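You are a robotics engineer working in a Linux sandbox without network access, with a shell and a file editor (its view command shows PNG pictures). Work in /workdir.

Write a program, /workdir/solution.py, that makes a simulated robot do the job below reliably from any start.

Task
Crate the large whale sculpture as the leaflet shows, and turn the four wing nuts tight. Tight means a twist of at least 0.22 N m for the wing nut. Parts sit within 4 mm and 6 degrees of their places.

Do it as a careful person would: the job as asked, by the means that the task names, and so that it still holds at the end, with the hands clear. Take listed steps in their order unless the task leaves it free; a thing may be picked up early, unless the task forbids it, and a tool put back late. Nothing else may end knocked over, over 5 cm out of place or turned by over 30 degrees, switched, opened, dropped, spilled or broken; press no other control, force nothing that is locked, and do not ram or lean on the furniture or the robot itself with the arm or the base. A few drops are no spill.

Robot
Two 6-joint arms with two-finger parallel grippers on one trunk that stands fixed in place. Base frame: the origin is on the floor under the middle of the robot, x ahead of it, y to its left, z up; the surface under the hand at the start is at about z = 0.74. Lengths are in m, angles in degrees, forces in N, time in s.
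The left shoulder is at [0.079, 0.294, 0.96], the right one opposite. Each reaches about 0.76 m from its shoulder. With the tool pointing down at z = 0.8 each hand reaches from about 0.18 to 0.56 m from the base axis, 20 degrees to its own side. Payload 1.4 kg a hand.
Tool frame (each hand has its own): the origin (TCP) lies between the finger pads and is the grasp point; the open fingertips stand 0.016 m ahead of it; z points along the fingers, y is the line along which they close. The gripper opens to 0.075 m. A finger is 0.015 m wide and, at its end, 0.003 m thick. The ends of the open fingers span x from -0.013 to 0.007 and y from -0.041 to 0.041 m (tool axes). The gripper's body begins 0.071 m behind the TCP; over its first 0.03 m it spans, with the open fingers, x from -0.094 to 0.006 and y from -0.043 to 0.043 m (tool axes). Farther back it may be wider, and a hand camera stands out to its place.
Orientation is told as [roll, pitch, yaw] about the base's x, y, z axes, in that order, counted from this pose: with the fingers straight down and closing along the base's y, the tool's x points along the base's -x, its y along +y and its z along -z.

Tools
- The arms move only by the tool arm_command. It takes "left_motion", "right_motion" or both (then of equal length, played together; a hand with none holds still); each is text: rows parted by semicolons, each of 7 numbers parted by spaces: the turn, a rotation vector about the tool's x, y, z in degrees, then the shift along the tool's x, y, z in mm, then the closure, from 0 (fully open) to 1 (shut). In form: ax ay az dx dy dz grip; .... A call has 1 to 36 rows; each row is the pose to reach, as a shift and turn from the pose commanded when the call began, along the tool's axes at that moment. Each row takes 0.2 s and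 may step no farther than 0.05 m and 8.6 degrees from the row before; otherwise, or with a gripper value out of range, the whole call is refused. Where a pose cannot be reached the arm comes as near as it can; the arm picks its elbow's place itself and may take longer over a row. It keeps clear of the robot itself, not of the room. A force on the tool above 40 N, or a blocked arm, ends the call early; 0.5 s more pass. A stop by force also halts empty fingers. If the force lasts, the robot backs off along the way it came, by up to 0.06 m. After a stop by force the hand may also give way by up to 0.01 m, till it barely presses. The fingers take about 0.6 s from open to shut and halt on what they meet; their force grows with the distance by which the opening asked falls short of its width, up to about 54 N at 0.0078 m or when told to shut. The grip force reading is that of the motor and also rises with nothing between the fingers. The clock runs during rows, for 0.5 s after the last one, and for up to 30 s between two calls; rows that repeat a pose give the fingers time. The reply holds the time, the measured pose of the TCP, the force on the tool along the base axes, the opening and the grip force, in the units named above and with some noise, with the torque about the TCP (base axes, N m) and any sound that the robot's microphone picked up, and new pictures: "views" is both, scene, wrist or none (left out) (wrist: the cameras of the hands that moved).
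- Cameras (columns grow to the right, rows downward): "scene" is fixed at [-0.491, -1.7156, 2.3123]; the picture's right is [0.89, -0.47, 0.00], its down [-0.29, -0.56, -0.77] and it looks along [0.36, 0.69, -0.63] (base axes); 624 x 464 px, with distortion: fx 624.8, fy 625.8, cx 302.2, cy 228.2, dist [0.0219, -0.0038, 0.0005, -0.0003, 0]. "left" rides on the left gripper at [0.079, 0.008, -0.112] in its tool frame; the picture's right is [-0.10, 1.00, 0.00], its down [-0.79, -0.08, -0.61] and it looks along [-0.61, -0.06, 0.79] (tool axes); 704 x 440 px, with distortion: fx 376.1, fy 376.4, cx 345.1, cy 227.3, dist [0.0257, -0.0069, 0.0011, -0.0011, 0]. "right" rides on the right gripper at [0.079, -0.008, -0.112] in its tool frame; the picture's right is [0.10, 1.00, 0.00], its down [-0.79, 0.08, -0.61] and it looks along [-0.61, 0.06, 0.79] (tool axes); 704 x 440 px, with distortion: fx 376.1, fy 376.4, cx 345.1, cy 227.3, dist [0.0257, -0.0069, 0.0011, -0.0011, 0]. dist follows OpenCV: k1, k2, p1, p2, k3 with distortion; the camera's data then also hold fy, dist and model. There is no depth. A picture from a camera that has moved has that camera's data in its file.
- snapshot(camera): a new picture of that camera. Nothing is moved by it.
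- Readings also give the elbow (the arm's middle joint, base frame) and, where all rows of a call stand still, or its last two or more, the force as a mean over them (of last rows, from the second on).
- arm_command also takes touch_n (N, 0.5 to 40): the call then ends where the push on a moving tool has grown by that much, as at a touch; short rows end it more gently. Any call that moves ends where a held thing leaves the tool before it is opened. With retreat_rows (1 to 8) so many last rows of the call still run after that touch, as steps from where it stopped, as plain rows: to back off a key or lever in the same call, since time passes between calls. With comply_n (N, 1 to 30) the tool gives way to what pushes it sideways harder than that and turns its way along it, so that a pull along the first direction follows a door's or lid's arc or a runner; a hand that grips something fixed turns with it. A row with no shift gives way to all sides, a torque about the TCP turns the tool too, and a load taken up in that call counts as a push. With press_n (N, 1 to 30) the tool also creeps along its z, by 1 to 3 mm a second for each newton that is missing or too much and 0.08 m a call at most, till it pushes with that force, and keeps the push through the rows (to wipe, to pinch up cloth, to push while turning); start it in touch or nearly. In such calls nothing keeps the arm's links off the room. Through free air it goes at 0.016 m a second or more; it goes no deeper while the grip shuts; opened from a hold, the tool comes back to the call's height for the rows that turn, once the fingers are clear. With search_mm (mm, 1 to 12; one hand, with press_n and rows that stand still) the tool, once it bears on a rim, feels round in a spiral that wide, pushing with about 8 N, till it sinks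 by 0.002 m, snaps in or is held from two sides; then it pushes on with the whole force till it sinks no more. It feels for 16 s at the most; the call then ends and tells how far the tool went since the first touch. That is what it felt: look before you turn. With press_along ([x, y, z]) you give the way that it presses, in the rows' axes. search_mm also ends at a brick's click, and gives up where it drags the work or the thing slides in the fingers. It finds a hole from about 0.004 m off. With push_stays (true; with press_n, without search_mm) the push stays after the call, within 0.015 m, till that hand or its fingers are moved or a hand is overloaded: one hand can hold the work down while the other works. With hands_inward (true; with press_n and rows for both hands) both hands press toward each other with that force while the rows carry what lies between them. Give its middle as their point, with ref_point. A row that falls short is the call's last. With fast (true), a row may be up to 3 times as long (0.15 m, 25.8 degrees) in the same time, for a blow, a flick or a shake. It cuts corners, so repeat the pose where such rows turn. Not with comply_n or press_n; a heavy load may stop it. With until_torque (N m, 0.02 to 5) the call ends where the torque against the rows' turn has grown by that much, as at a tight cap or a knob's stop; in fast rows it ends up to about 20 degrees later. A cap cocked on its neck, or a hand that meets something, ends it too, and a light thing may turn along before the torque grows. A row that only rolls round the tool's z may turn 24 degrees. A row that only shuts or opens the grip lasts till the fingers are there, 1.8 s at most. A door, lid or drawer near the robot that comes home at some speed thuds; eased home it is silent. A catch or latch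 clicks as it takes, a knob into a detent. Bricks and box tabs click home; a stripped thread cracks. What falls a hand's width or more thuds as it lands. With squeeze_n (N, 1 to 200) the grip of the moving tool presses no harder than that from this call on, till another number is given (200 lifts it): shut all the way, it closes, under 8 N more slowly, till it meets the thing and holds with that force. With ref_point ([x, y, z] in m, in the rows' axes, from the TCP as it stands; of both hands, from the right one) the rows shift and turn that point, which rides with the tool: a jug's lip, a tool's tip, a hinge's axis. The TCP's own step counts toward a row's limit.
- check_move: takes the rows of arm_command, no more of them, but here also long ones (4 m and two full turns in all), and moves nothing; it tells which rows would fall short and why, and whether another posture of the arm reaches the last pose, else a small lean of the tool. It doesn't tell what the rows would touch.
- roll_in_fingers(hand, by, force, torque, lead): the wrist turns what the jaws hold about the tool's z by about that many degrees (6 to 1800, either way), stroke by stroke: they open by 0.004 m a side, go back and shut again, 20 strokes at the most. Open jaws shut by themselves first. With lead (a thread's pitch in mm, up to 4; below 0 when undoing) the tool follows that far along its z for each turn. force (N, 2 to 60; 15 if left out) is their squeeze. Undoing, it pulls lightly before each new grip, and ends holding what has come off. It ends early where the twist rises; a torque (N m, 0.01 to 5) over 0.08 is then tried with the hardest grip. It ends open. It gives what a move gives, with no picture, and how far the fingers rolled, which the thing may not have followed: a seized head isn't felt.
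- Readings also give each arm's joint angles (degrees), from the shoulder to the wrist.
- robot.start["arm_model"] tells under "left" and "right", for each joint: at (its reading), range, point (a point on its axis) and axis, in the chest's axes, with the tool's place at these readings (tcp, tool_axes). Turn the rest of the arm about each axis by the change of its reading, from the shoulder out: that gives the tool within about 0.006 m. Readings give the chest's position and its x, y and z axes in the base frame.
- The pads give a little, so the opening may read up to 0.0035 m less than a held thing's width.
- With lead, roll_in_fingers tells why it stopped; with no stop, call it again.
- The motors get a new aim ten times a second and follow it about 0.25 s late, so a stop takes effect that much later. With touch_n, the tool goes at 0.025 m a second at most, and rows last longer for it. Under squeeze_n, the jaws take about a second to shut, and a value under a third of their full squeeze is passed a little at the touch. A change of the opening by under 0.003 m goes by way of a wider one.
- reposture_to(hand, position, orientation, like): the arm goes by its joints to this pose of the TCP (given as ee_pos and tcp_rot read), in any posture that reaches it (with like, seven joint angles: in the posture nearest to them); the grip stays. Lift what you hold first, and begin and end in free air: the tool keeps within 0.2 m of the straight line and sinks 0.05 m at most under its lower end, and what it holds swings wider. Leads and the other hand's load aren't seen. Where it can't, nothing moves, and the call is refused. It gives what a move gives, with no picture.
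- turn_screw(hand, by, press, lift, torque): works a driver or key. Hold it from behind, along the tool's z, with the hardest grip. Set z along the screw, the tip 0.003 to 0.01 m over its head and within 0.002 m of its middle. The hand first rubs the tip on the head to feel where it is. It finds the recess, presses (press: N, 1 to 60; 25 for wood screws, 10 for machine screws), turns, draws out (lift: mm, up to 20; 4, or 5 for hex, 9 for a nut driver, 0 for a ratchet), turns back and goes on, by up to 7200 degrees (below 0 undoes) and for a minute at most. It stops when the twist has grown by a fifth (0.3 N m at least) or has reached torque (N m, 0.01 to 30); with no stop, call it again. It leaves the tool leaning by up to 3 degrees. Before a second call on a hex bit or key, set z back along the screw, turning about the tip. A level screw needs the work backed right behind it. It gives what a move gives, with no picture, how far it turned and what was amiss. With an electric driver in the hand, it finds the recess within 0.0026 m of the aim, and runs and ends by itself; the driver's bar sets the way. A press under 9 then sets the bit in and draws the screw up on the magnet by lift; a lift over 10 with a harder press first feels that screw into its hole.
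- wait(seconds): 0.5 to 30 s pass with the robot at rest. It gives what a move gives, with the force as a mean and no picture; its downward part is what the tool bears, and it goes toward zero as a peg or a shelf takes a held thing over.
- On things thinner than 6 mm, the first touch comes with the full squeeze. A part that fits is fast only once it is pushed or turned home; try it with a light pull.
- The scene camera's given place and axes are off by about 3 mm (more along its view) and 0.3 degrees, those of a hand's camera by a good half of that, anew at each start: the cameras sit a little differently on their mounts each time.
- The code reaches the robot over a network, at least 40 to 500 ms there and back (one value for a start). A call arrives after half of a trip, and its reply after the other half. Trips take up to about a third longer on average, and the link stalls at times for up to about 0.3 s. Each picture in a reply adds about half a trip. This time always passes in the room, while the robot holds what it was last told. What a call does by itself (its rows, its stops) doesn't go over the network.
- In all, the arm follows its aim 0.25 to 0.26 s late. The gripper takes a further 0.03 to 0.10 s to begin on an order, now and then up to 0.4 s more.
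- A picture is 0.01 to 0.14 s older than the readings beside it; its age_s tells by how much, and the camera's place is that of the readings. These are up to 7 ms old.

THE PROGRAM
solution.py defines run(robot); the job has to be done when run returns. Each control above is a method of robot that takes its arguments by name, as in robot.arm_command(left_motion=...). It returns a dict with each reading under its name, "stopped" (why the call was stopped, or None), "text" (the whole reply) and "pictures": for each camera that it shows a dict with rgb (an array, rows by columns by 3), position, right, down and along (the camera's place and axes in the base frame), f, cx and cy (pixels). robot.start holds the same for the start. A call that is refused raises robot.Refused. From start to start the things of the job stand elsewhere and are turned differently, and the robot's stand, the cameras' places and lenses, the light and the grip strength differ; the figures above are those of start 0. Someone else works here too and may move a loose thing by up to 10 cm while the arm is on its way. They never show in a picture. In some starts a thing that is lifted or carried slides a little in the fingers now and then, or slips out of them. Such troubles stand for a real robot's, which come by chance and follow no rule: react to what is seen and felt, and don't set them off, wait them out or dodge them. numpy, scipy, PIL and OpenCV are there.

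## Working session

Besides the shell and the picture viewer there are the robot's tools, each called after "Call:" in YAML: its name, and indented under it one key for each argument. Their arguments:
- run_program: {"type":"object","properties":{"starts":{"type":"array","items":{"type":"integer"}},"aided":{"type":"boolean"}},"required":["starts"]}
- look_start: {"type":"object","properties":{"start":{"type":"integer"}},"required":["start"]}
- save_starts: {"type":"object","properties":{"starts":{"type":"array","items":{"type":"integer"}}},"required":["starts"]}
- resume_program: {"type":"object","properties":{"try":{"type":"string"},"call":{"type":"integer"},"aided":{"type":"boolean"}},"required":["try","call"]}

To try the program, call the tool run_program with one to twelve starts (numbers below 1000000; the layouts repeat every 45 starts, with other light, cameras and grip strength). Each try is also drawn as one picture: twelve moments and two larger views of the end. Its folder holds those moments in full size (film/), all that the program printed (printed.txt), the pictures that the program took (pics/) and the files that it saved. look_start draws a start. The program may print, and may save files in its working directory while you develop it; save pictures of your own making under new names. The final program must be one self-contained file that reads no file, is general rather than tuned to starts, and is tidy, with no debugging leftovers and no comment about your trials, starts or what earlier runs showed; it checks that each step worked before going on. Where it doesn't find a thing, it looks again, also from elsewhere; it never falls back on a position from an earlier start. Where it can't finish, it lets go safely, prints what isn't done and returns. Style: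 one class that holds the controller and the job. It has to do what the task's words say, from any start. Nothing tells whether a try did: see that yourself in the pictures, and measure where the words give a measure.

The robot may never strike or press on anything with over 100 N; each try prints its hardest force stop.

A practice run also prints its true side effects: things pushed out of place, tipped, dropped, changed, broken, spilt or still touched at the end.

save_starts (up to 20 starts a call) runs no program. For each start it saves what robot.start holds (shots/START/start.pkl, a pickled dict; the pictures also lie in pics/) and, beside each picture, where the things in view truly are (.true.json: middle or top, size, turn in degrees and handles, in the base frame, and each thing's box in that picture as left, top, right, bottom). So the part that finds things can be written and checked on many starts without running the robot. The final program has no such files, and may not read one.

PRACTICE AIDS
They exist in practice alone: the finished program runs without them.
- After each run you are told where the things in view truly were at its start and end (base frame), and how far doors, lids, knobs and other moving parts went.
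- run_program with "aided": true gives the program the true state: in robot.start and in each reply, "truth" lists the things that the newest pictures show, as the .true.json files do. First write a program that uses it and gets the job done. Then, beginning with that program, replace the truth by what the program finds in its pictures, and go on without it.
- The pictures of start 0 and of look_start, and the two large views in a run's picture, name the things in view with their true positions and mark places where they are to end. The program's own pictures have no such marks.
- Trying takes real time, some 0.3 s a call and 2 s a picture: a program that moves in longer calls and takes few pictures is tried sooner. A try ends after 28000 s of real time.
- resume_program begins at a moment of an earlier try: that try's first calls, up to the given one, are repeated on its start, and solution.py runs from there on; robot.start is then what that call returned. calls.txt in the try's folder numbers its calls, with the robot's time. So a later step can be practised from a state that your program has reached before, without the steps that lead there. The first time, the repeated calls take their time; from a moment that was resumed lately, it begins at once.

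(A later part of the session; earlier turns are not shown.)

Call:
run_program:
  starts: [90,91,92,93,94,95,96,97,98,99,100,101]

```text
start 90: the program ran to its end; ended at 289 s after 80 calls; force stops 0; side effects: none; picture: runs/036_start90/film.png
truly, at the start (base frame, m): foam cradle middle [0.523, 0.049, 0.758], turned -131.0 degrees; foam cradle middle [0.533, -0.057, 0.758], turned 141.0 degrees; large whale sculpture middle [0.522, 0.321, 0.761], turned 130.0 degrees; corner post middle [0.22, -0.189, 0.761], turned 0.0 degrees; corner post middle [0.259, -0.316, 0.787], turned -165.0 degrees; corner post middle [0.234, -0.094, 0.787], turned -15.0 degrees; corner post middle [0.497, -0.261, 0.787], turned 44.0 degrees; long slat middle [0.29, 0.24, 0.768], turned -3.0 degrees; long slat middle [0.288, 0.206, 0.768], turned -3.0 degrees; long slat middle [0.286, 0.173, 0.768], turned -3.0 degrees; long slat middle [0.285, 0.139, 0.768], turned -3.0 degrees; short slat middle [0.278, 0.417, 0.768], turned 22.0 degrees; short slat middle [0.291, 0.386, 0.768], turned 22.0 degrees; short slat middle [0.304, 0.354, 0.768], turned 22.0 degrees; short slat middle [0.316, 0.323, 0.768], turned 22.0 degrees; crate lid middle [0.367, -0.54, 0.756], turned 0.0 degrees
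truly, at the end (base frame, m): foam cradle middle [0.523, 0.049, 0.758], turned -131.0 degrees; foam cradle middle [0.533, -0.057, 0.758], turned 141.0 degrees; corner post middle [0.22, -0.189, 0.761], turned 0.0 degrees; corner post middle [0.259, -0.316, 0.787], turned -165.0 degrees; corner post middle [0.234, -0.094, 0.787], turned -15.0 degrees; corner post middle [0.497, -0.261, 0.787], turned 44.0 degrees; long slat middle [0.29, 0.24, 0.768], turned -3.0 degrees; long slat middle [0.288, 0.206, 0.768], turned -3.0 degrees; long slat middle [0.286, 0.173, 0.768], turned -3.0 degrees; long slat middle [0.285, 0.139, 0.768], turned -3.0 degrees; short slat middle [0.278, 0.417, 0.768], turned 22.0 degrees; short slat middle [0.291, 0.386, 0.768], turned 22.0 degrees; short slat middle [0.304, 0.354, 0.768], turned 22.0 degrees; crate lid middle [0.367, -0.54, 0.756], turned 0.0 degrees; wing nut middle [0.543, 0.138, 0.749], turned 112.0 degrees; wing nut middle [0.236, -0.148, 0.749], turned 113.0 degrees
[80 289] end cpu 131 wall 429
['post']

start 91: the program ran to its end; ended at 63 s after 26 calls; force stops 0; side effects: none; picture: runs/036_start91/film.png
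truly, at the start (base frame, m): foam cradle middle [0.517, -0.397, 0.758], turned -135.0 degrees; foam cradle middle [0.538, -0.072, 0.758], turned 78.0 degrees; large whale sculpture middle [0.541, 0.097, 0.761], turned -169.0 degrees; corner post middle [0.278, -0.2, 0.787], turned 169.0 degrees; corner post middle [0.343, -0.349, 0.787], turned 6.0 degrees; corner post middle [0.225, -0.24, 0.787], turned -3.0 degrees; corner post middle [0.283, -0.373, 0.787], turned 163.0 degrees; long slat middle [0.314, 0.141, 0.768], turned -2.0 degrees; long slat middle [0.312, 0.108, 0.768], turned -2.0 degrees; long slat middle [0.311, 0.074, 0.768], turned -2.0 degrees; long slat middle [0.31, 0.04, 0.768], turned -2.0 degrees; short slat middle [0.334, 0.315, 0.768], turned 19.0 degrees; short slat middle [0.345, 0.283, 0.768], turned 19.0 degrees; short slat middle [0.355, 0.251, 0.768], turned 19.0 degrees; short slat middle [0.366, 0.218, 0.768], turned 19.0 degrees; crate lid middle [0.461, -0.561, 0.756], turned -4.0 degrees
truly, at the end (base frame, m): foam cradle middle [0.517, -0.397, 0.758], turned -135.0 degrees; foam cradle middle [0.538, -0.072, 0.758], turned 78.0 degrees; large whale sculpture middle [0.541, 0.097, 0.761], turned -169.0 degrees; corner post middle [0.278, -0.2, 0.787], turned 169.0 degrees; corner post middle [0.343, -0.349, 0.787], turned 6.0 degrees; corner post middle [0.225, -0.24, 0.787], turned -3.0 degrees; corner post middle [0.283, -0.373, 0.787], turned 163.0 degrees; long slat middle [0.314, 0.141, 0.768], turned -2.0 degrees; long slat middle [0.312, 0.108, 0.768], turned -2.0 degrees; long slat middle [0.311, 0.074, 0.768], turned -2.0 degrees; long slat middle [0.31, 0.04, 0.768], turned -2.0 degrees; short slat middle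 [0.334, 0.315, 0.768], turned 19.0 degrees; short slat middle [0.345, 0.283, 0.768], turned 19.0 degrees; short slat middle [0.355, 0.251, 0.768], turned 19.0 degrees; short slat middle [0.366, 0.218, 0.768], turned 19.0 degrees; crate lid middle [0.461, -0.561, 0.756], turned -4.0 degrees
[26 63] end cpu 28 wall 164
[]

start 92: the program ran to its end; ended at 221 s after 75 calls; force stops 0; side effects: none; picture: runs/036_start92/film.png
truly, at the start (base frame, m): foam cradle middle [0.632, -0.163, 0.758], turned -172.0 degrees; foam cradle middle [0.704, -0.122, 0.758], turned -102.0 degrees; large whale sculpture middle [0.6, 0.168, 0.761], turned 44.0 degrees; corner post middle [0.65, -0.22, 0.787], turned -64.0 degrees; corner post middle [0.541, -0.39, 0.787], turned 78.0 degrees; corner post middle [0.304, -0.233, 0.787], turned 170.0 degrees; corner post middle [0.648, -0.08, 0.787], turned 16.0 degrees; long slat middle [0.366, 0.144, 0.768], turned 1.0 degrees; long slat middle [0.367, 0.11, 0.768], turned 1.0 degrees; long slat middle [0.367, 0.076, 0.768], turned 1.0 degrees; long slat middle [0.368, 0.042, 0.768], turned 1.0 degrees; short slat middle [0.336, 0.335, 0.768], turned 13.0 degrees; short slat middle [0.344, 0.302, 0.768], turned 13.0 degrees; short slat middle [0.352, 0.269, 0.768], turned 13.0 degrees; short slat middle [0.359, 0.235, 0.768], turned 13.0 degrees; crate lid middle [0.561, -0.564, 0.756], turned 175.0 degrees
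truly, at the end (base frame, m): foam cradle middle [0.632, -0.163, 0.758], turned -172.0 degrees; foam cradle middle [0.704, -0.122, 0.758], turned -102.0 degrees; large whale sculpture middle [0.6, 0.168, 0.761], turned 44.0 degrees; corner post middle [0.65, -0.22, 0.787], turned -64.0 degrees; corner post middle [0.541, -0.39, 0.787], turned 78.0 degrees; corner post middle [0.304, -0.233, 0.787], turned 170.0 degrees; corner post middle [0.648, -0.08, 0.787], turned 16.0 degrees; long slat middle [0.366, 0.144, 0.768], turned 1.0 degrees; long slat middle [0.367, 0.11, 0.768], turned 1.0 degrees; long slat middle [0.367, 0.076, 0.768], turned 1.0 degrees; long slat middle [0.368, 0.042, 0.768], turned 1.0 degrees; short slat middle [0.336, 0.335, 0.768], turned 13.0 degrees; short slat middle [0.344, 0.302, 0.768], turned 13.0 degrees; short slat middle [0.352, 0.269, 0.768], turned 13.0 degrees; short slat middle [0.359, 0.235, 0.768], turned 13.0 degrees; crate lid middle [0.561, -0.564, 0.756], turned 175.0 degrees
[75 221] end cpu 60 wall 311
[]

start 93: the program ran to its end; ended at 74 s after 28 calls; force stops 0; side effects: none; picture: runs/036_start93/film.png
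truly, at the start (base frame, m): foam cradle middle [0.573, -0.148, 0.758], turned 25.0 degrees; foam cradle middle [0.555, -0.075, 0.758], turned 59.0 degrees; large whale sculpture middle [0.569, 0.064, 0.761], turned -169.0 degrees; corner post middle [0.287, -0.275, 0.787], turned 153.0 degrees; corner post middle [0.424, -0.353, 0.787], turned -130.0 degrees; corner post middle [0.517, -0.35, 0.787], turned 71.0 degrees; corner post middle [0.241, -0.424, 0.787], turned -150.0 degrees; long slat middle [0.344, 0.138, 0.768], turned 0.0 degrees; long slat middle [0.344, 0.104, 0.768], turned 0.0 degrees; long slat middle [0.344, 0.07, 0.768], turned 0.0 degrees; long slat middle [0.344, 0.036, 0.768], turned 0.0 degrees; short slat middle [0.375, 0.319, 0.768], turned -18.0 degrees; short slat middle [0.365, 0.287, 0.768], turned -18.0 degrees; short slat middle [0.354, 0.255, 0.768], turned -18.0 degrees; short slat middle [0.343, 0.223, 0.768], turned -18.0 degrees; crate lid middle [0.485, -0.54, 0.756], turned 2.0 degrees
truly, at the end (base frame, m): foam cradle middle [0.573, -0.148, 0.758], turned 25.0 degrees; foam cradle middle [0.555, -0.075, 0.758], turned 59.0 degrees; large whale sculpture middle [0.569, 0.064, 0.761], turned -169.0 degrees; corner post middle [0.287, -0.275, 0.787], turned 153.0 degrees; corner post middle [0.424, -0.353, 0.787], turned -130.0 degrees; corner post middle [0.517, -0.35, 0.787], turned 71.0 degrees; corner post middle [0.241, -0.424, 0.787], turned -150.0 degrees; long slat middle [0.344, 0.138, 0.768], turned 0.0 degrees; long slat middle [0.344, 0.104, 0.768], turned 0.0 degrees; long slat middle [0.344, 0.07, 0.768], turned 0.0 degrees; long slat middle [0.344, 0.036, 0.768], turned 0.0 degrees; short slat middle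 [0.375, 0.319, 0.768], turned -18.0 degrees; short slat middle [0.365, 0.287, 0.768], turned -18.0 degrees; short slat middle [0.354, 0.255, 0.768], turned -18.0 degrees; short slat middle [0.343, 0.223, 0.768], turned -18.0 degrees; crate lid middle [0.485, -0.54, 0.756], turned 2.0 degrees
[28 74] end cpu 21 wall 152
[]

start 94: the program ran to its end; ended at 53 s after 27 calls; force stops 0; side effects: none; picture: runs/036_start94/film.png
truly, at the start (base frame, m): foam cradle middle [0.639, -0.202, 0.758], turned -104.0 degrees; foam cradle middle [0.52, -0.288, 0.758], turned 167.0 degrees; large whale sculpture middle [0.675, 0.162, 0.761], turned 12.0 degrees; corner post middle [0.379, -0.366, 0.787], turned -31.0 degrees; corner post middle [0.44, -0.274, 0.787], turned 110.0 degrees; corner post middle [0.677, -0.116, 0.787], turned -80.0 degrees; corner post middle [0.694, 0.028, 0.787], turned 25.0 degrees; long slat middle [0.455, 0.228, 0.768], turned -2.0 degrees; long slat middle [0.454, 0.194, 0.768], turned -2.0 degrees; long slat middle [0.453, 0.16, 0.768], turned -2.0 degrees; long slat middle [0.451, 0.126, 0.768], turned -2.0 degrees; short slat middle [0.417, 0.43, 0.768], turned 3.0 degrees; short slat middle [0.419, 0.396, 0.768], turned 3.0 degrees; short slat middle [0.421, 0.362, 0.768], turned 3.0 degrees; short slat middle [0.423, 0.328, 0.768], turned 3.0 degrees; crate lid middle [0.572, -0.478, 0.756], turned 2.0 degrees
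truly, at the end (base frame, m): foam cradle middle [0.639, -0.202, 0.758], turned -104.0 degrees; foam cradle middle [0.52, -0.288, 0.758], turned 167.0 degrees; large whale sculpture middle [0.675, 0.162, 0.761], turned 12.0 degrees; corner post middle [0.379, -0.366, 0.787], turned -31.0 degrees; corner post middle [0.44, -0.274, 0.787], turned 110.0 degrees; corner post middle [0.677, -0.116, 0.787], turned -80.0 degrees; corner post middle [0.694, 0.028, 0.787], turned 25.0 degrees; long slat middle [0.455, 0.228, 0.768], turned -2.0 degrees; long slat middle [0.454, 0.194, 0.768], turned -2.0 degrees; long slat middle [0.453, 0.16, 0.768], turned -2.0 degrees; long slat middle [0.451, 0.126, 0.768], turned -2.0 degrees; short slat middle [0.417, 0.43, 0.768], turned 3.0 degrees; short slat middle [0.419, 0.396, 0.768], turned 3.0 degrees; short slat middle [0.421, 0.362, 0.768], turned 3.0 degrees; short slat middle [0.423, 0.328, 0.768], turned 3.0 degrees; crate lid middle [0.572, -0.478, 0.756], turned 2.0 degrees
[27 53] end cpu 24 wall 130
[]

start 95: the program ran to its end; ended at 60 s after 27 calls; force stops 0; side effects: none; picture: runs/036_start95/film.png
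truly, at the start (base frame, m): foam cradle middle [0.572, -0.201, 0.758], turned -139.0 degrees; foam cradle middle [0.569, -0.298, 0.758], turned -11.0 degrees; large whale sculpture middle [0.517, 0.297, 0.761], turned -85.0 degrees; corner post middle [0.226, -0.35, 0.787], turned 44.0 degrees; corner post middle [0.461, -0.314, 0.787], turned 81.0 degrees; corner post middle [0.349, -0.317, 0.787], turned 167.0 degrees; corner post middle [0.253, -0.264, 0.787], turned -73.0 degrees; long slat middle [0.326, 0.184, 0.768], turned 4.0 degrees; long slat middle [0.328, 0.15, 0.768], turned 4.0 degrees; long slat middle [0.331, 0.116, 0.768], turned 4.0 degrees; long slat middle [0.333, 0.082, 0.768], turned 4.0 degrees; short slat middle [0.264, 0.366, 0.768], turned 16.0 degrees; short slat middle [0.273, 0.334, 0.768], turned 16.0 degrees; short slat middle [0.282, 0.301, 0.768], turned 16.0 degrees; short slat middle [0.291, 0.268, 0.768], turned 16.0 degrees; crate lid middle [0.476, -0.537, 0.756], turned 91.0 degrees
truly, at the end (base frame, m): foam cradle middle [0.572, -0.201, 0.758], turned -139.0 degrees; foam cradle middle [0.569, -0.298, 0.758], turned -11.0 degrees; large whale sculpture middle [0.517, 0.297, 0.761], turned -85.0 degrees; corner post middle [0.226, -0.35, 0.787], turned 44.0 degrees; corner post middle [0.461, -0.314, 0.787], turned 81.0 degrees; corner post middle [0.349, -0.317, 0.787], turned 167.0 degrees; corner post middle [0.253, -0.264, 0.787], turned -73.0 degrees; long slat middle [0.326, 0.184, 0.768], turned 4.0 degrees; long slat middle [0.328, 0.15, 0.768], turned 4.0 degrees; long slat middle [0.331, 0.116, 0.768], turned 4.0 degrees; long slat middle [0.333, 0.082, 0.768], turned 4.0 degrees; short slat middle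 [0.264, 0.366, 0.768], turned 16.0 degrees; short slat middle [0.273, 0.334, 0.768], turned 16.0 degrees; short slat middle [0.282, 0.301, 0.768], turned 16.0 degrees; short slat middle [0.291, 0.268, 0.768], turned 16.0 degrees; crate lid middle [0.476, -0.537, 0.756], turned 91.0 degrees
[27 60] end cpu 28 wall 162
[]

start 96: the program ran to its end; ended at 64 s after 28 calls; force stops 0; side effects: none; picture: runs/036_start96/film.png
truly, at the start (base frame, m): foam cradle middle [0.693, 0.051, 0.758], turned -91.0 degrees; foam cradle middle [0.662, -0.144, 0.758], turned 129.0 degrees; large whale sculpture middle [0.668, 0.376, 0.761], turned 64.0 degrees; corner post middle [0.317, -0.147, 0.787], turned 39.0 degrees; corner post middle [0.638, -0.047, 0.787], turned 114.0 degrees; corner post middle [0.383, -0.152, 0.787], turned 119.0 degrees; corner post middle [0.441, -0.245, 0.787], turned 2.0 degrees; long slat middle [0.451, 0.268, 0.768], turned -4.0 degrees; long slat middle [0.449, 0.234, 0.768], turned -4.0 degrees; long slat middle [0.446, 0.2, 0.768], turned -4.0 degrees; long slat middle [0.444, 0.166, 0.768], turned -4.0 degrees; short slat middle [0.461, 0.44, 0.768], turned 22.0 degrees; short slat middle [0.474, 0.409, 0.768], turned 22.0 degrees; short slat middle [0.487, 0.377, 0.768], turned 22.0 degrees; short slat middle [0.499, 0.346, 0.768], turned 22.0 degrees; crate lid middle [0.648, -0.377, 0.756], turned -86.0 degrees
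truly, at the end (base frame, m): foam cradle middle [0.693, 0.051, 0.758], turned -91.0 degrees; foam cradle middle [0.662, -0.144, 0.758], turned 129.0 degrees; large whale sculpture middle [0.668, 0.376, 0.761], turned 64.0 degrees; corner post middle [0.317, -0.147, 0.787], turned 39.0 degrees; corner post middle [0.638, -0.047, 0.787], turned 114.0 degrees; corner post middle [0.383, -0.152, 0.787], turned 119.0 degrees; corner post middle [0.441, -0.245, 0.787], turned 2.0 degrees; long slat middle [0.451, 0.268, 0.768], turned -4.0 degrees; long slat middle [0.449, 0.234, 0.768], turned -4.0 degrees; long slat middle [0.446, 0.2, 0.768], turned -4.0 degrees; long slat middle [0.444, 0.166, 0.768], turned -4.0 degrees; short slat middle [0.461, 0.44, 0.768], turned 22.0 degrees; short slat middle [0.474, 0.409, 0.768], turned 22.0 degrees; short slat middle [0.487, 0.377, 0.768], turned 22.0 degrees; short slat middle [0.499, 0.346, 0.768], turned 22.0 degrees; crate lid middle [0.648, -0.377, 0.756], turned -86.0 degrees
[28 64] end cpu 26 wall 149
[]

start 97: the program ran to its end; ended at 61 s after 26 calls; force stops 0; side effects: none; picture: runs/036_start97/film.png
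truly, at the start (base frame, m): foam cradle middle [0.586, 0.155, 0.758], turned 105.0 degrees; foam cradle middle [0.623, -0.034, 0.758], turned -82.0 degrees; large whale sculpture middle [0.628, 0.326, 0.761], turned -22.0 degrees; corner post middle [0.503, -0.21, 0.787], turned -33.0 degrees; corner post middle [0.306, -0.102, 0.787], turned -180.0 degrees; corner post middle [0.609, -0.173, 0.787], turned -91.0 degrees; corner post middle [0.584, -0.236, 0.787], turned -9.0 degrees; long slat middle [0.382, 0.284, 0.768], turned -2.0 degrees; long slat middle [0.381, 0.25, 0.768], turned -2.0 degrees; long slat middle [0.38, 0.216, 0.768], turned -2.0 degrees; long slat middle [0.379, 0.182, 0.768], turned -2.0 degrees; short slat middle [0.345, 0.487, 0.768], turned 6.0 degrees; short slat middle [0.349, 0.454, 0.768], turned 6.0 degrees; short slat middle [0.352, 0.42, 0.768], turned 6.0 degrees; short slat middle [0.356, 0.386, 0.768], turned 6.0 degrees; crate lid middle [0.527, -0.43, 0.756], turned 104.0 degrees
truly, at the end (base frame, m): foam cradle middle [0.586, 0.155, 0.758], turned 105.0 degrees; foam cradle middle [0.623, -0.034, 0.758], turned -82.0 degrees; large whale sculpture middle [0.628, 0.326, 0.761], turned -22.0 degrees; corner post middle [0.503, -0.21, 0.787], turned -33.0 degrees; corner post middle [0.306, -0.102, 0.787], turned -180.0 degrees; corner post middle [0.609, -0.173, 0.787], turned -91.0 degrees; corner post middle [0.584, -0.236, 0.787], turned -9.0 degrees; long slat middle [0.382, 0.284, 0.768], turned -2.0 degrees; long slat middle [0.381, 0.25, 0.768], turned -2.0 degrees; long slat middle [0.38, 0.216, 0.768], turned -2.0 degrees; long slat middle [0.379, 0.182, 0.768], turned -2.0 degrees; short slat middle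 [0.345, 0.487, 0.768], turned 6.0 degrees; short slat middle [0.349, 0.454, 0.768], turned 6.0 degrees; short slat middle [0.352, 0.42, 0.768], turned 6.0 degrees; short slat middle [0.356, 0.386, 0.768], turned 6.0 degrees; crate lid middle [0.527, -0.43, 0.756], turned 104.0 degrees
[26 61] end cpu 21 wall 126
[]

start 98: the program ran to its end; ended at 65 s after 27 calls; force stops 0; side effects: none; picture: runs/036_start98/film.png
truly, at the start (base frame, m): foam cradle middle [0.561, 0.03, 0.758], turned 168.0 degrees; foam cradle middle [0.53, -0.169, 0.758], turned 77.0 degrees; large whale sculpture middle [0.601, 0.342, 0.761], turned -160.0 degrees; corner post middle [0.434, -0.201, 0.787], turned -114.0 degrees; corner post middle [0.34, -0.238, 0.787], turned 93.0 degrees; corner post middle [0.579, -0.341, 0.787], turned -77.0 degrees; corner post middle [0.61, -0.145, 0.787], turned 56.0 degrees; long slat middle [0.323, 0.275, 0.768], turned 0.0 degrees; long slat middle [0.323, 0.241, 0.768], turned 0.0 degrees; long slat middle [0.323, 0.207, 0.768], turned 0.0 degrees; long slat middle [0.323, 0.173, 0.768], turned 0.0 degrees; short slat middle [0.411, 0.459, 0.768], turned -5.0 degrees; short slat middle [0.408, 0.425, 0.768], turned -5.0 degrees; short slat middle [0.406, 0.392, 0.768], turned -5.0 degrees; short slat middle [0.403, 0.358, 0.768], turned -5.0 degrees; crate lid middle [0.369, -0.463, 0.756], turned -179.0 degrees
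truly, at the end (base frame, m): foam cradle middle [0.561, 0.03, 0.758], turned 168.0 degrees; foam cradle middle [0.53, -0.169, 0.758], turned 77.0 degrees; large whale sculpture middle [0.601, 0.342, 0.761], turned -160.0 degrees; corner post middle [0.434, -0.201, 0.787], turned -114.0 degrees; corner post middle [0.34, -0.238, 0.787], turned 93.0 degrees; corner post middle [0.579, -0.341, 0.787], turned -77.0 degrees; corner post middle [0.61, -0.145, 0.787], turned 56.0 degrees; long slat middle [0.323, 0.275, 0.768], turned 0.0 degrees; long slat middle [0.323, 0.241, 0.768], turned 0.0 degrees; long slat middle [0.323, 0.207, 0.768], turned 0.0 degrees; long slat middle [0.323, 0.173, 0.768], turned 0.0 degrees; short slat middle [0.411, 0.459, 0.768], turned -5.0 degrees; short slat middle [0.408, 0.425, 0.768], turned -5.0 degrees; crate lid middle [0.369, -0.463, 0.756], turned -179.0 degrees; wing nut middle [0.276, 0.114, 0.749], turned -109.0 degrees; wing nut middle [0.599, 0.138, 0.749], turned -165.0 degrees
[27 65] end cpu 28 wall 153
[]

start 99: the program ran to its end; ended at 69 s after 28 calls; force stops 0; side effects: none; picture: runs/036_start99/film.png
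truly, at the start (base frame, m): foam cradle middle [0.531, 0.187, 0.758], turned 92.0 degrees; foam cradle middle [0.584, -0.004, 0.758], turned 114.0 degrees; large whale sculpture middle [0.566, 0.338, 0.761], turned -106.0 degrees; corner post middle [0.262, -0.18, 0.787], turned 165.0 degrees; corner post middle [0.527, -0.162, 0.787], turned 78.0 degrees; corner post middle [0.41, -0.261, 0.787], turned -178.0 degrees; corner post middle [0.653, -0.266, 0.787], turned 35.0 degrees; long slat middle [0.334, 0.231, 0.768], turned 9.0 degrees; long slat middle [0.339, 0.198, 0.768], turned 9.0 degrees; long slat middle [0.344, 0.164, 0.768], turned 9.0 degrees; long slat middle [0.349, 0.13, 0.768], turned 9.0 degrees; short slat middle [0.328, 0.414, 0.768], turned 17.0 degrees; short slat middle [0.338, 0.381, 0.768], turned 17.0 degrees; short slat middle [0.348, 0.349, 0.768], turned 17.0 degrees; short slat middle [0.357, 0.316, 0.768], turned 17.0 degrees; crate lid middle [0.383, -0.475, 0.756], turned 171.0 degrees
truly, at the end (base frame, m): foam cradle middle [0.531, 0.187, 0.758], turned 92.0 degrees; foam cradle middle [0.584, -0.004, 0.758], turned 114.0 degrees; large whale sculpture middle [0.566, 0.338, 0.761], turned -106.0 degrees; corner post middle [0.262, -0.18, 0.787], turned 165.0 degrees; corner post middle [0.527, -0.162, 0.787], turned 78.0 degrees; corner post middle [0.41, -0.261, 0.787], turned -178.0 degrees; corner post middle [0.653, -0.266, 0.787], turned 35.0 degrees; long slat middle [0.334, 0.231, 0.768], turned 9.0 degrees; long slat middle [0.339, 0.198, 0.768], turned 9.0 degrees; long slat middle [0.344, 0.164, 0.768], turned 9.0 degrees; long slat middle [0.349, 0.13, 0.768], turned 9.0 degrees; short slat middle [0.328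, 0.414, 0.768], turned 17.0 degrees; short slat middle [0.338, 0.381, 0.768], turned 17.0 degrees; short slat middle [0.348, 0.349, 0.768], turned 17.0 degrees; short slat middle [0.357, 0.316, 0.768], turned 17.0 degrees; crate lid middle [0.383, -0.475, 0.756], turned 171.0 degrees
[28 69] end cpu 25 wall 152
[]

start 100: the program ran to its end; ended at 62 s after 28 calls; force stops 0; side effects: none; picture: runs/036_start100/film.png
truly, at the start (base frame, m): foam cradle middle [0.628, -0.168, 0.758], turned 57.0 degrees; foam cradle middle [0.607, -0.257, 0.758], turned -101.0 degrees; large whale sculpture middle [0.675, 0.2, 0.761], turned -90.0 degrees; corner post middle [0.369, -0.363, 0.787], turned -38.0 degrees; corner post middle [0.294, -0.215, 0.787], turned -60.0 degrees; corner post middle [0.324, -0.106, 0.787], turned 146.0 degrees; corner post middle [0.513, -0.404, 0.787], turned 173.0 degrees; long slat middle [0.382, 0.129, 0.768], turned -10.0 degrees; long slat middle [0.376, 0.095, 0.768], turned -10.0 degrees; long slat middle [0.371, 0.062, 0.768], turned -10.0 degrees; long slat middle [0.365, 0.028, 0.768], turned -10.0 degrees; short slat middle [0.463, 0.341, 0.768], turned 34.0 degrees; short slat middle [0.482, 0.313, 0.768], turned 34.0 degrees; short slat middle [0.501, 0.284, 0.768], turned 34.0 degrees; short slat middle [0.52, 0.256, 0.768], turned 34.0 degrees; crate lid middle [0.409, -0.586, 0.756], turned -160.0 degrees
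truly, at the end (base frame, m): foam cradle middle [0.628, -0.168, 0.758], turned 57.0 degrees; foam cradle middle [0.607, -0.257, 0.758], turned -101.0 degrees; large whale sculpture middle [0.675, 0.2, 0.761], turned -90.0 degrees; corner post middle [0.369, -0.363, 0.787], turned -38.0 degrees; corner post middle [0.294, -0.215, 0.787], turned -60.0 degrees; corner post middle [0.324, -0.106, 0.787], turned 146.0 degrees; corner post middle [0.513, -0.404, 0.787], turned 173.0 degrees; long slat middle [0.382, 0.129, 0.768], turned -10.0 degrees; long slat middle [0.376, 0.095, 0.768], turned -10.0 degrees; long slat middle [0.371, 0.062, 0.768], turned -10.0 degrees; long slat middle [0.365, 0.028, 0.768], turned -10.0 degrees; short slat middle [0.463, 0.341, 0.768], turned 34.0 degrees; short slat middle [0.482, 0.313, 0.768], turned 34.0 degrees; short slat middle [0.501, 0.284, 0.768], turned 34.0 degrees; short slat middle [0.52, 0.256, 0.768], turned 34.0 degrees; crate lid middle [0.409, -0.586, 0.756], turned -160.0 degrees
[28 62] end cpu 23 wall 137
[]

start 101: the program ran to its end; ended at 64 s after 26 calls; force stops 0; side effects: none; picture: runs/036_start101/film.png
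truly, at the start (base frame, m): foam cradle middle [0.656, 0.03, 0.758], turned -93.0 degrees; foam cradle middle [0.617, -0.093, 0.758], turned -55.0 degrees; large whale sculpture middle [0.632, 0.221, 0.761], turned -169.0 degrees; corner post middle [0.28, -0.298, 0.787], turned 123.0 degrees; corner post middle [0.271, -0.176, 0.787], turned 106.0 degrees; corner post middle [0.605, -0.18, 0.787], turned 114.0 degrees; corner post middle [0.632, -0.302, 0.787], turned 153.0 degrees; long slat middle [0.377, 0.18, 0.768], turned 2.0 degrees; long slat middle [0.378, 0.146, 0.768], turned 2.0 degrees; long slat middle [0.379, 0.112, 0.768], turned 2.0 degrees; long slat middle [0.38, 0.078, 0.768], turned 2.0 degrees; short slat middle [0.379, 0.368, 0.768], turned 6.0 degrees; short slat middle [0.383, 0.334, 0.768], turned 6.0 degrees; short slat middle [0.386, 0.3, 0.768], turned 6.0 degrees; short slat middle [0.389, 0.266, 0.768], turned 6.0 degrees; crate lid middle [0.421, -0.536, 0.756], turned -151.0 degrees
truly, at the end (base frame, m): foam cradle middle [0.656, 0.03, 0.758], turned -93.0 degrees; foam cradle middle [0.617, -0.093, 0.758], turned -55.0 degrees; large whale sculpture middle [0.632, 0.221, 0.761], turned -169.0 degrees; corner post middle [0.28, -0.298, 0.787], turned 123.0 degrees; corner post middle [0.271, -0.176, 0.787], turned 106.0 degrees; corner post middle [0.605, -0.18, 0.787], turned 114.0 degrees; corner post middle [0.632, -0.302, 0.787], turned 153.0 degrees; long slat middle [0.377, 0.18, 0.768], turned 2.0 degrees; long slat middle [0.378, 0.146, 0.768], turned 2.0 degrees; long slat middle [0.379, 0.112, 0.768], turned 2.0 degrees; long slat middle [0.38, 0.078, 0.768], turned 2.0 degrees; short slat middle [0.379,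 0.368, 0.768], turned 6.0 degrees; short slat middle [0.383, 0.334, 0.768], turned 6.0 degrees; short slat middle [0.386, 0.3, 0.768], turned 6.0 degrees; short slat middle [0.389, 0.266, 0.768], turned 6.0 degrees; crate lid middle [0.421, -0.536, 0.756], turned -151.0 degrees
[26 64] end cpu 19 wall 117
[]
```

```bash
cd /workdir && wc -l src/*.py && cat src/a_head.py src/b_geom.py && cat build.py ed.py
```

```text
    20 src/a_head.py
   104 src/b_geom.py
   149 src/c_shape.py
   225 src/d_parts.py
   173 src/e_view.py
   173 src/f_arm.py
   765 src/g_job.py
   264 src/h_plan.py
   384 src/i_carry.py
   112 src/j_nuts.py
    94 src/k_run.py
  2463 total
"""Crates the large whale sculpture: cradles, whale, posts, two rounds of slats, lid and four wing nuts.

All poses are 4 x 4 matrices in the crate's frame, whose origin is the middle of the base's top face. The arms' readings
are some degrees off, so one Kalman filter estimates their errors together with the poses of the things, from the edges
of each thing's model fitted to the hand cameras' pictures.
"""
from contextlib import suppress
from types import SimpleNamespace as Record

import cv2
import numpy as np
from scipy.optimize import linear_sum_assignment
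from scipy.spatial import ConvexHull
from scipy.spatial.distance import cdist
from scipy.spatial.transform import Rotation

MM = 0.001
DEG = np.pi / 180
EX, EY, EZ = np.eye(3)
CUBE = np.array([(x, y, z) for x in (-1, 1) for y in (-1, 1) for z in (-1, 1)])


# ---------------------------------------------------------------- rigid poses

def among(item, items):
    return any(item is other for other in items)


def unit(v):
    v = np.asarray(v, float)
    return v / np.maximum(np.linalg.norm(v, axis=-1, keepdims=True), 1e-12)


def norm(v):
    return np.linalg.norm(v, axis=-1)


def wrap(angle, period=2 * np.pi):
    return (angle + period / 2) % period - period / 2


def turn(vector):
    vector = np.asarray(vector, float)
    return cv2.Rodrigues(vector)[0] if vector.ndim == 1 else Rotation.from_rotvec(vector).as_matrix()


def rotvec(R):
    return Rotation.from_matrix(R).as_rotvec()


def pose(p=(0, 0, 0), R=np.eye(3)):
    p = np.asarray(p, float)
    T = np.zeros(np.broadcast_shapes(p.shape[:-1], R.shape[:-2]) + (4, 4))
    T[..., :3, :3], T[..., :3, 3], T[..., 3, 3] = R, p, 1
    return T


def flat(x, y, z, yaw=0.0):
    """An upright pose from millimetres and degrees."""
    return pose(np.array([x, y, z]) * MM, turn(EZ * yaw * DEG))


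def inv(T):
    R = np.swapaxes(T[..., :3, :3], -1, -2)
    return pose(-(R @ T[..., :3, 3:])[..., 0], R)


def apply(T, points):
    points = np.asarray(points, float)
    if points.ndim == 1:
        return T[..., :3, :3] @ points + T[..., :3, 3]
    return points @ np.swapaxes(T[..., :3, :3], -1, -2) + T[..., None, :3, 3]


def shifted(T, d):
    return pose(T[..., :3, 3] + d, T[..., :3, :3])


def swung(T, vector, point):
    """T turned by a rotation vector about a point."""
    return pose(point, turn(vector)) @ shifted(T, -np.asarray(point))


def nudge(T, d):
    """T moved by d = (shift, rotation vector) in its own axes."""
    return T @ pose(d[..., :3], turn(d[..., 3:]))


def offset(A, B):
    """The d for which nudge(A, d) is B."""
    D = inv(A) @ B
    return np.concatenate([D[..., :3, 3], rotvec(D[..., :3, :3])], -1)


def adjoint(T):
    """Takes a small nudge in the axes of T to the same motion in the axes that T is given in."""
    A = np.zeros((6, 6))
    A[:3, :3] = A[3:, 3:] = T[:3, :3]
    A[:3, 3:] = np.cross(T[:3, 3], T[:3, :3].T).T
    return A


def yaw_of(T):
    return np.arctan2(T[..., 1, 0], T[..., 0, 0])


def spread(shift_mm, turn_deg, axes=np.eye(3)):
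    """Covariance of a nudge from its standard deviations along the columns of axes."""
    A = np.kron(np.eye(2), axes) * np.r_[np.ones(3) * shift_mm * MM, np.ones(3) * turn_deg * DEG]
    return A @ A.T


def grid(area, pitch, level):
    """Points on a level that fill the area between two corners."""
    return np.stack(np.meshgrid(*[np.arange(a, b, pitch) for a, b in np.transpose(area)], [level]), -1).reshape(-1, 3)


def varied(poses, costs, count):
    """The indices of the cheapest poses that differ well from one another."""
    costs, chosen = costs.copy(), []
    while len(chosen) < count and np.isfinite(costs.min()):
        chosen.append(costs.argmin())
        costs[norm(offset(poses[chosen[-1]], poses) / np.repeat([0.02, 14 * DEG], 3)) < 1] = np.inf
    return chosen
import sys,glob
src=''.join(open(f).read() for f in sorted(glob.glob('/workdir/src/*.py')))
mode=sys.argv[1]
if mode=='dev':
    h=open('/workdir/harness.py').read(); h=h[h.index('cv2.setNumThreads'):]
    src=src[:src.index('def run(robot):')]+'import pickle,time,io,traceback\n'+h+'\ndef run(robot):\n    J=Dev(robot); guarded(J,J.do_job)\n'
elif mode=='survey':
    h=open('/workdir/harness.py').read(); h=h[h.index('cv2.setNumThreads'):]
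    src=src[:src.index('def run(robot):')]+'import pickle,time,io,traceback\n'+h+'\ndef run(robot):\n    J=Dev(robot); guarded(J,J.survey); print([t.part.name for t in J.things if t.lost])\n'
elif mode=='resume':
    src='''import sys
sys.path.insert(0,'/workdir')
from harness import *
def run(robot):
    J=Dev(robot,resume='/workdir/runs/%s')
    def job():
        %s
    guarded(J,job)
'''%(sys.argv[2],sys.argv[3] if len(sys.argv)>3 else 'J.survey=lambda:None; J.do_job()')
open('/workdir/solution.py','w').write(src)
def sub(f,a,b):
    f=f if '/' in f or f.endswith('.py') else __import__('glob').glob('/workdir/src/%s*'%f)[0]
    s=open(f).read(); assert s.count(a)==1,(f,a[:80],s.count(a)); open(f,'w').write(s.replace(a,b))
def cut(f,start,end,new):
    f=f if '/' in f or f.endswith('.py') else __import__('glob').glob('/workdir/src/%s*'%f)[0]
    s=open(f).read(); assert s.count(start)==1,(start,s.count(start)); i=s.index(start); j=s.index(end,i+len(start)) if end else len(s); open(f,'w').write(s[:i]+new+s[j:])
```

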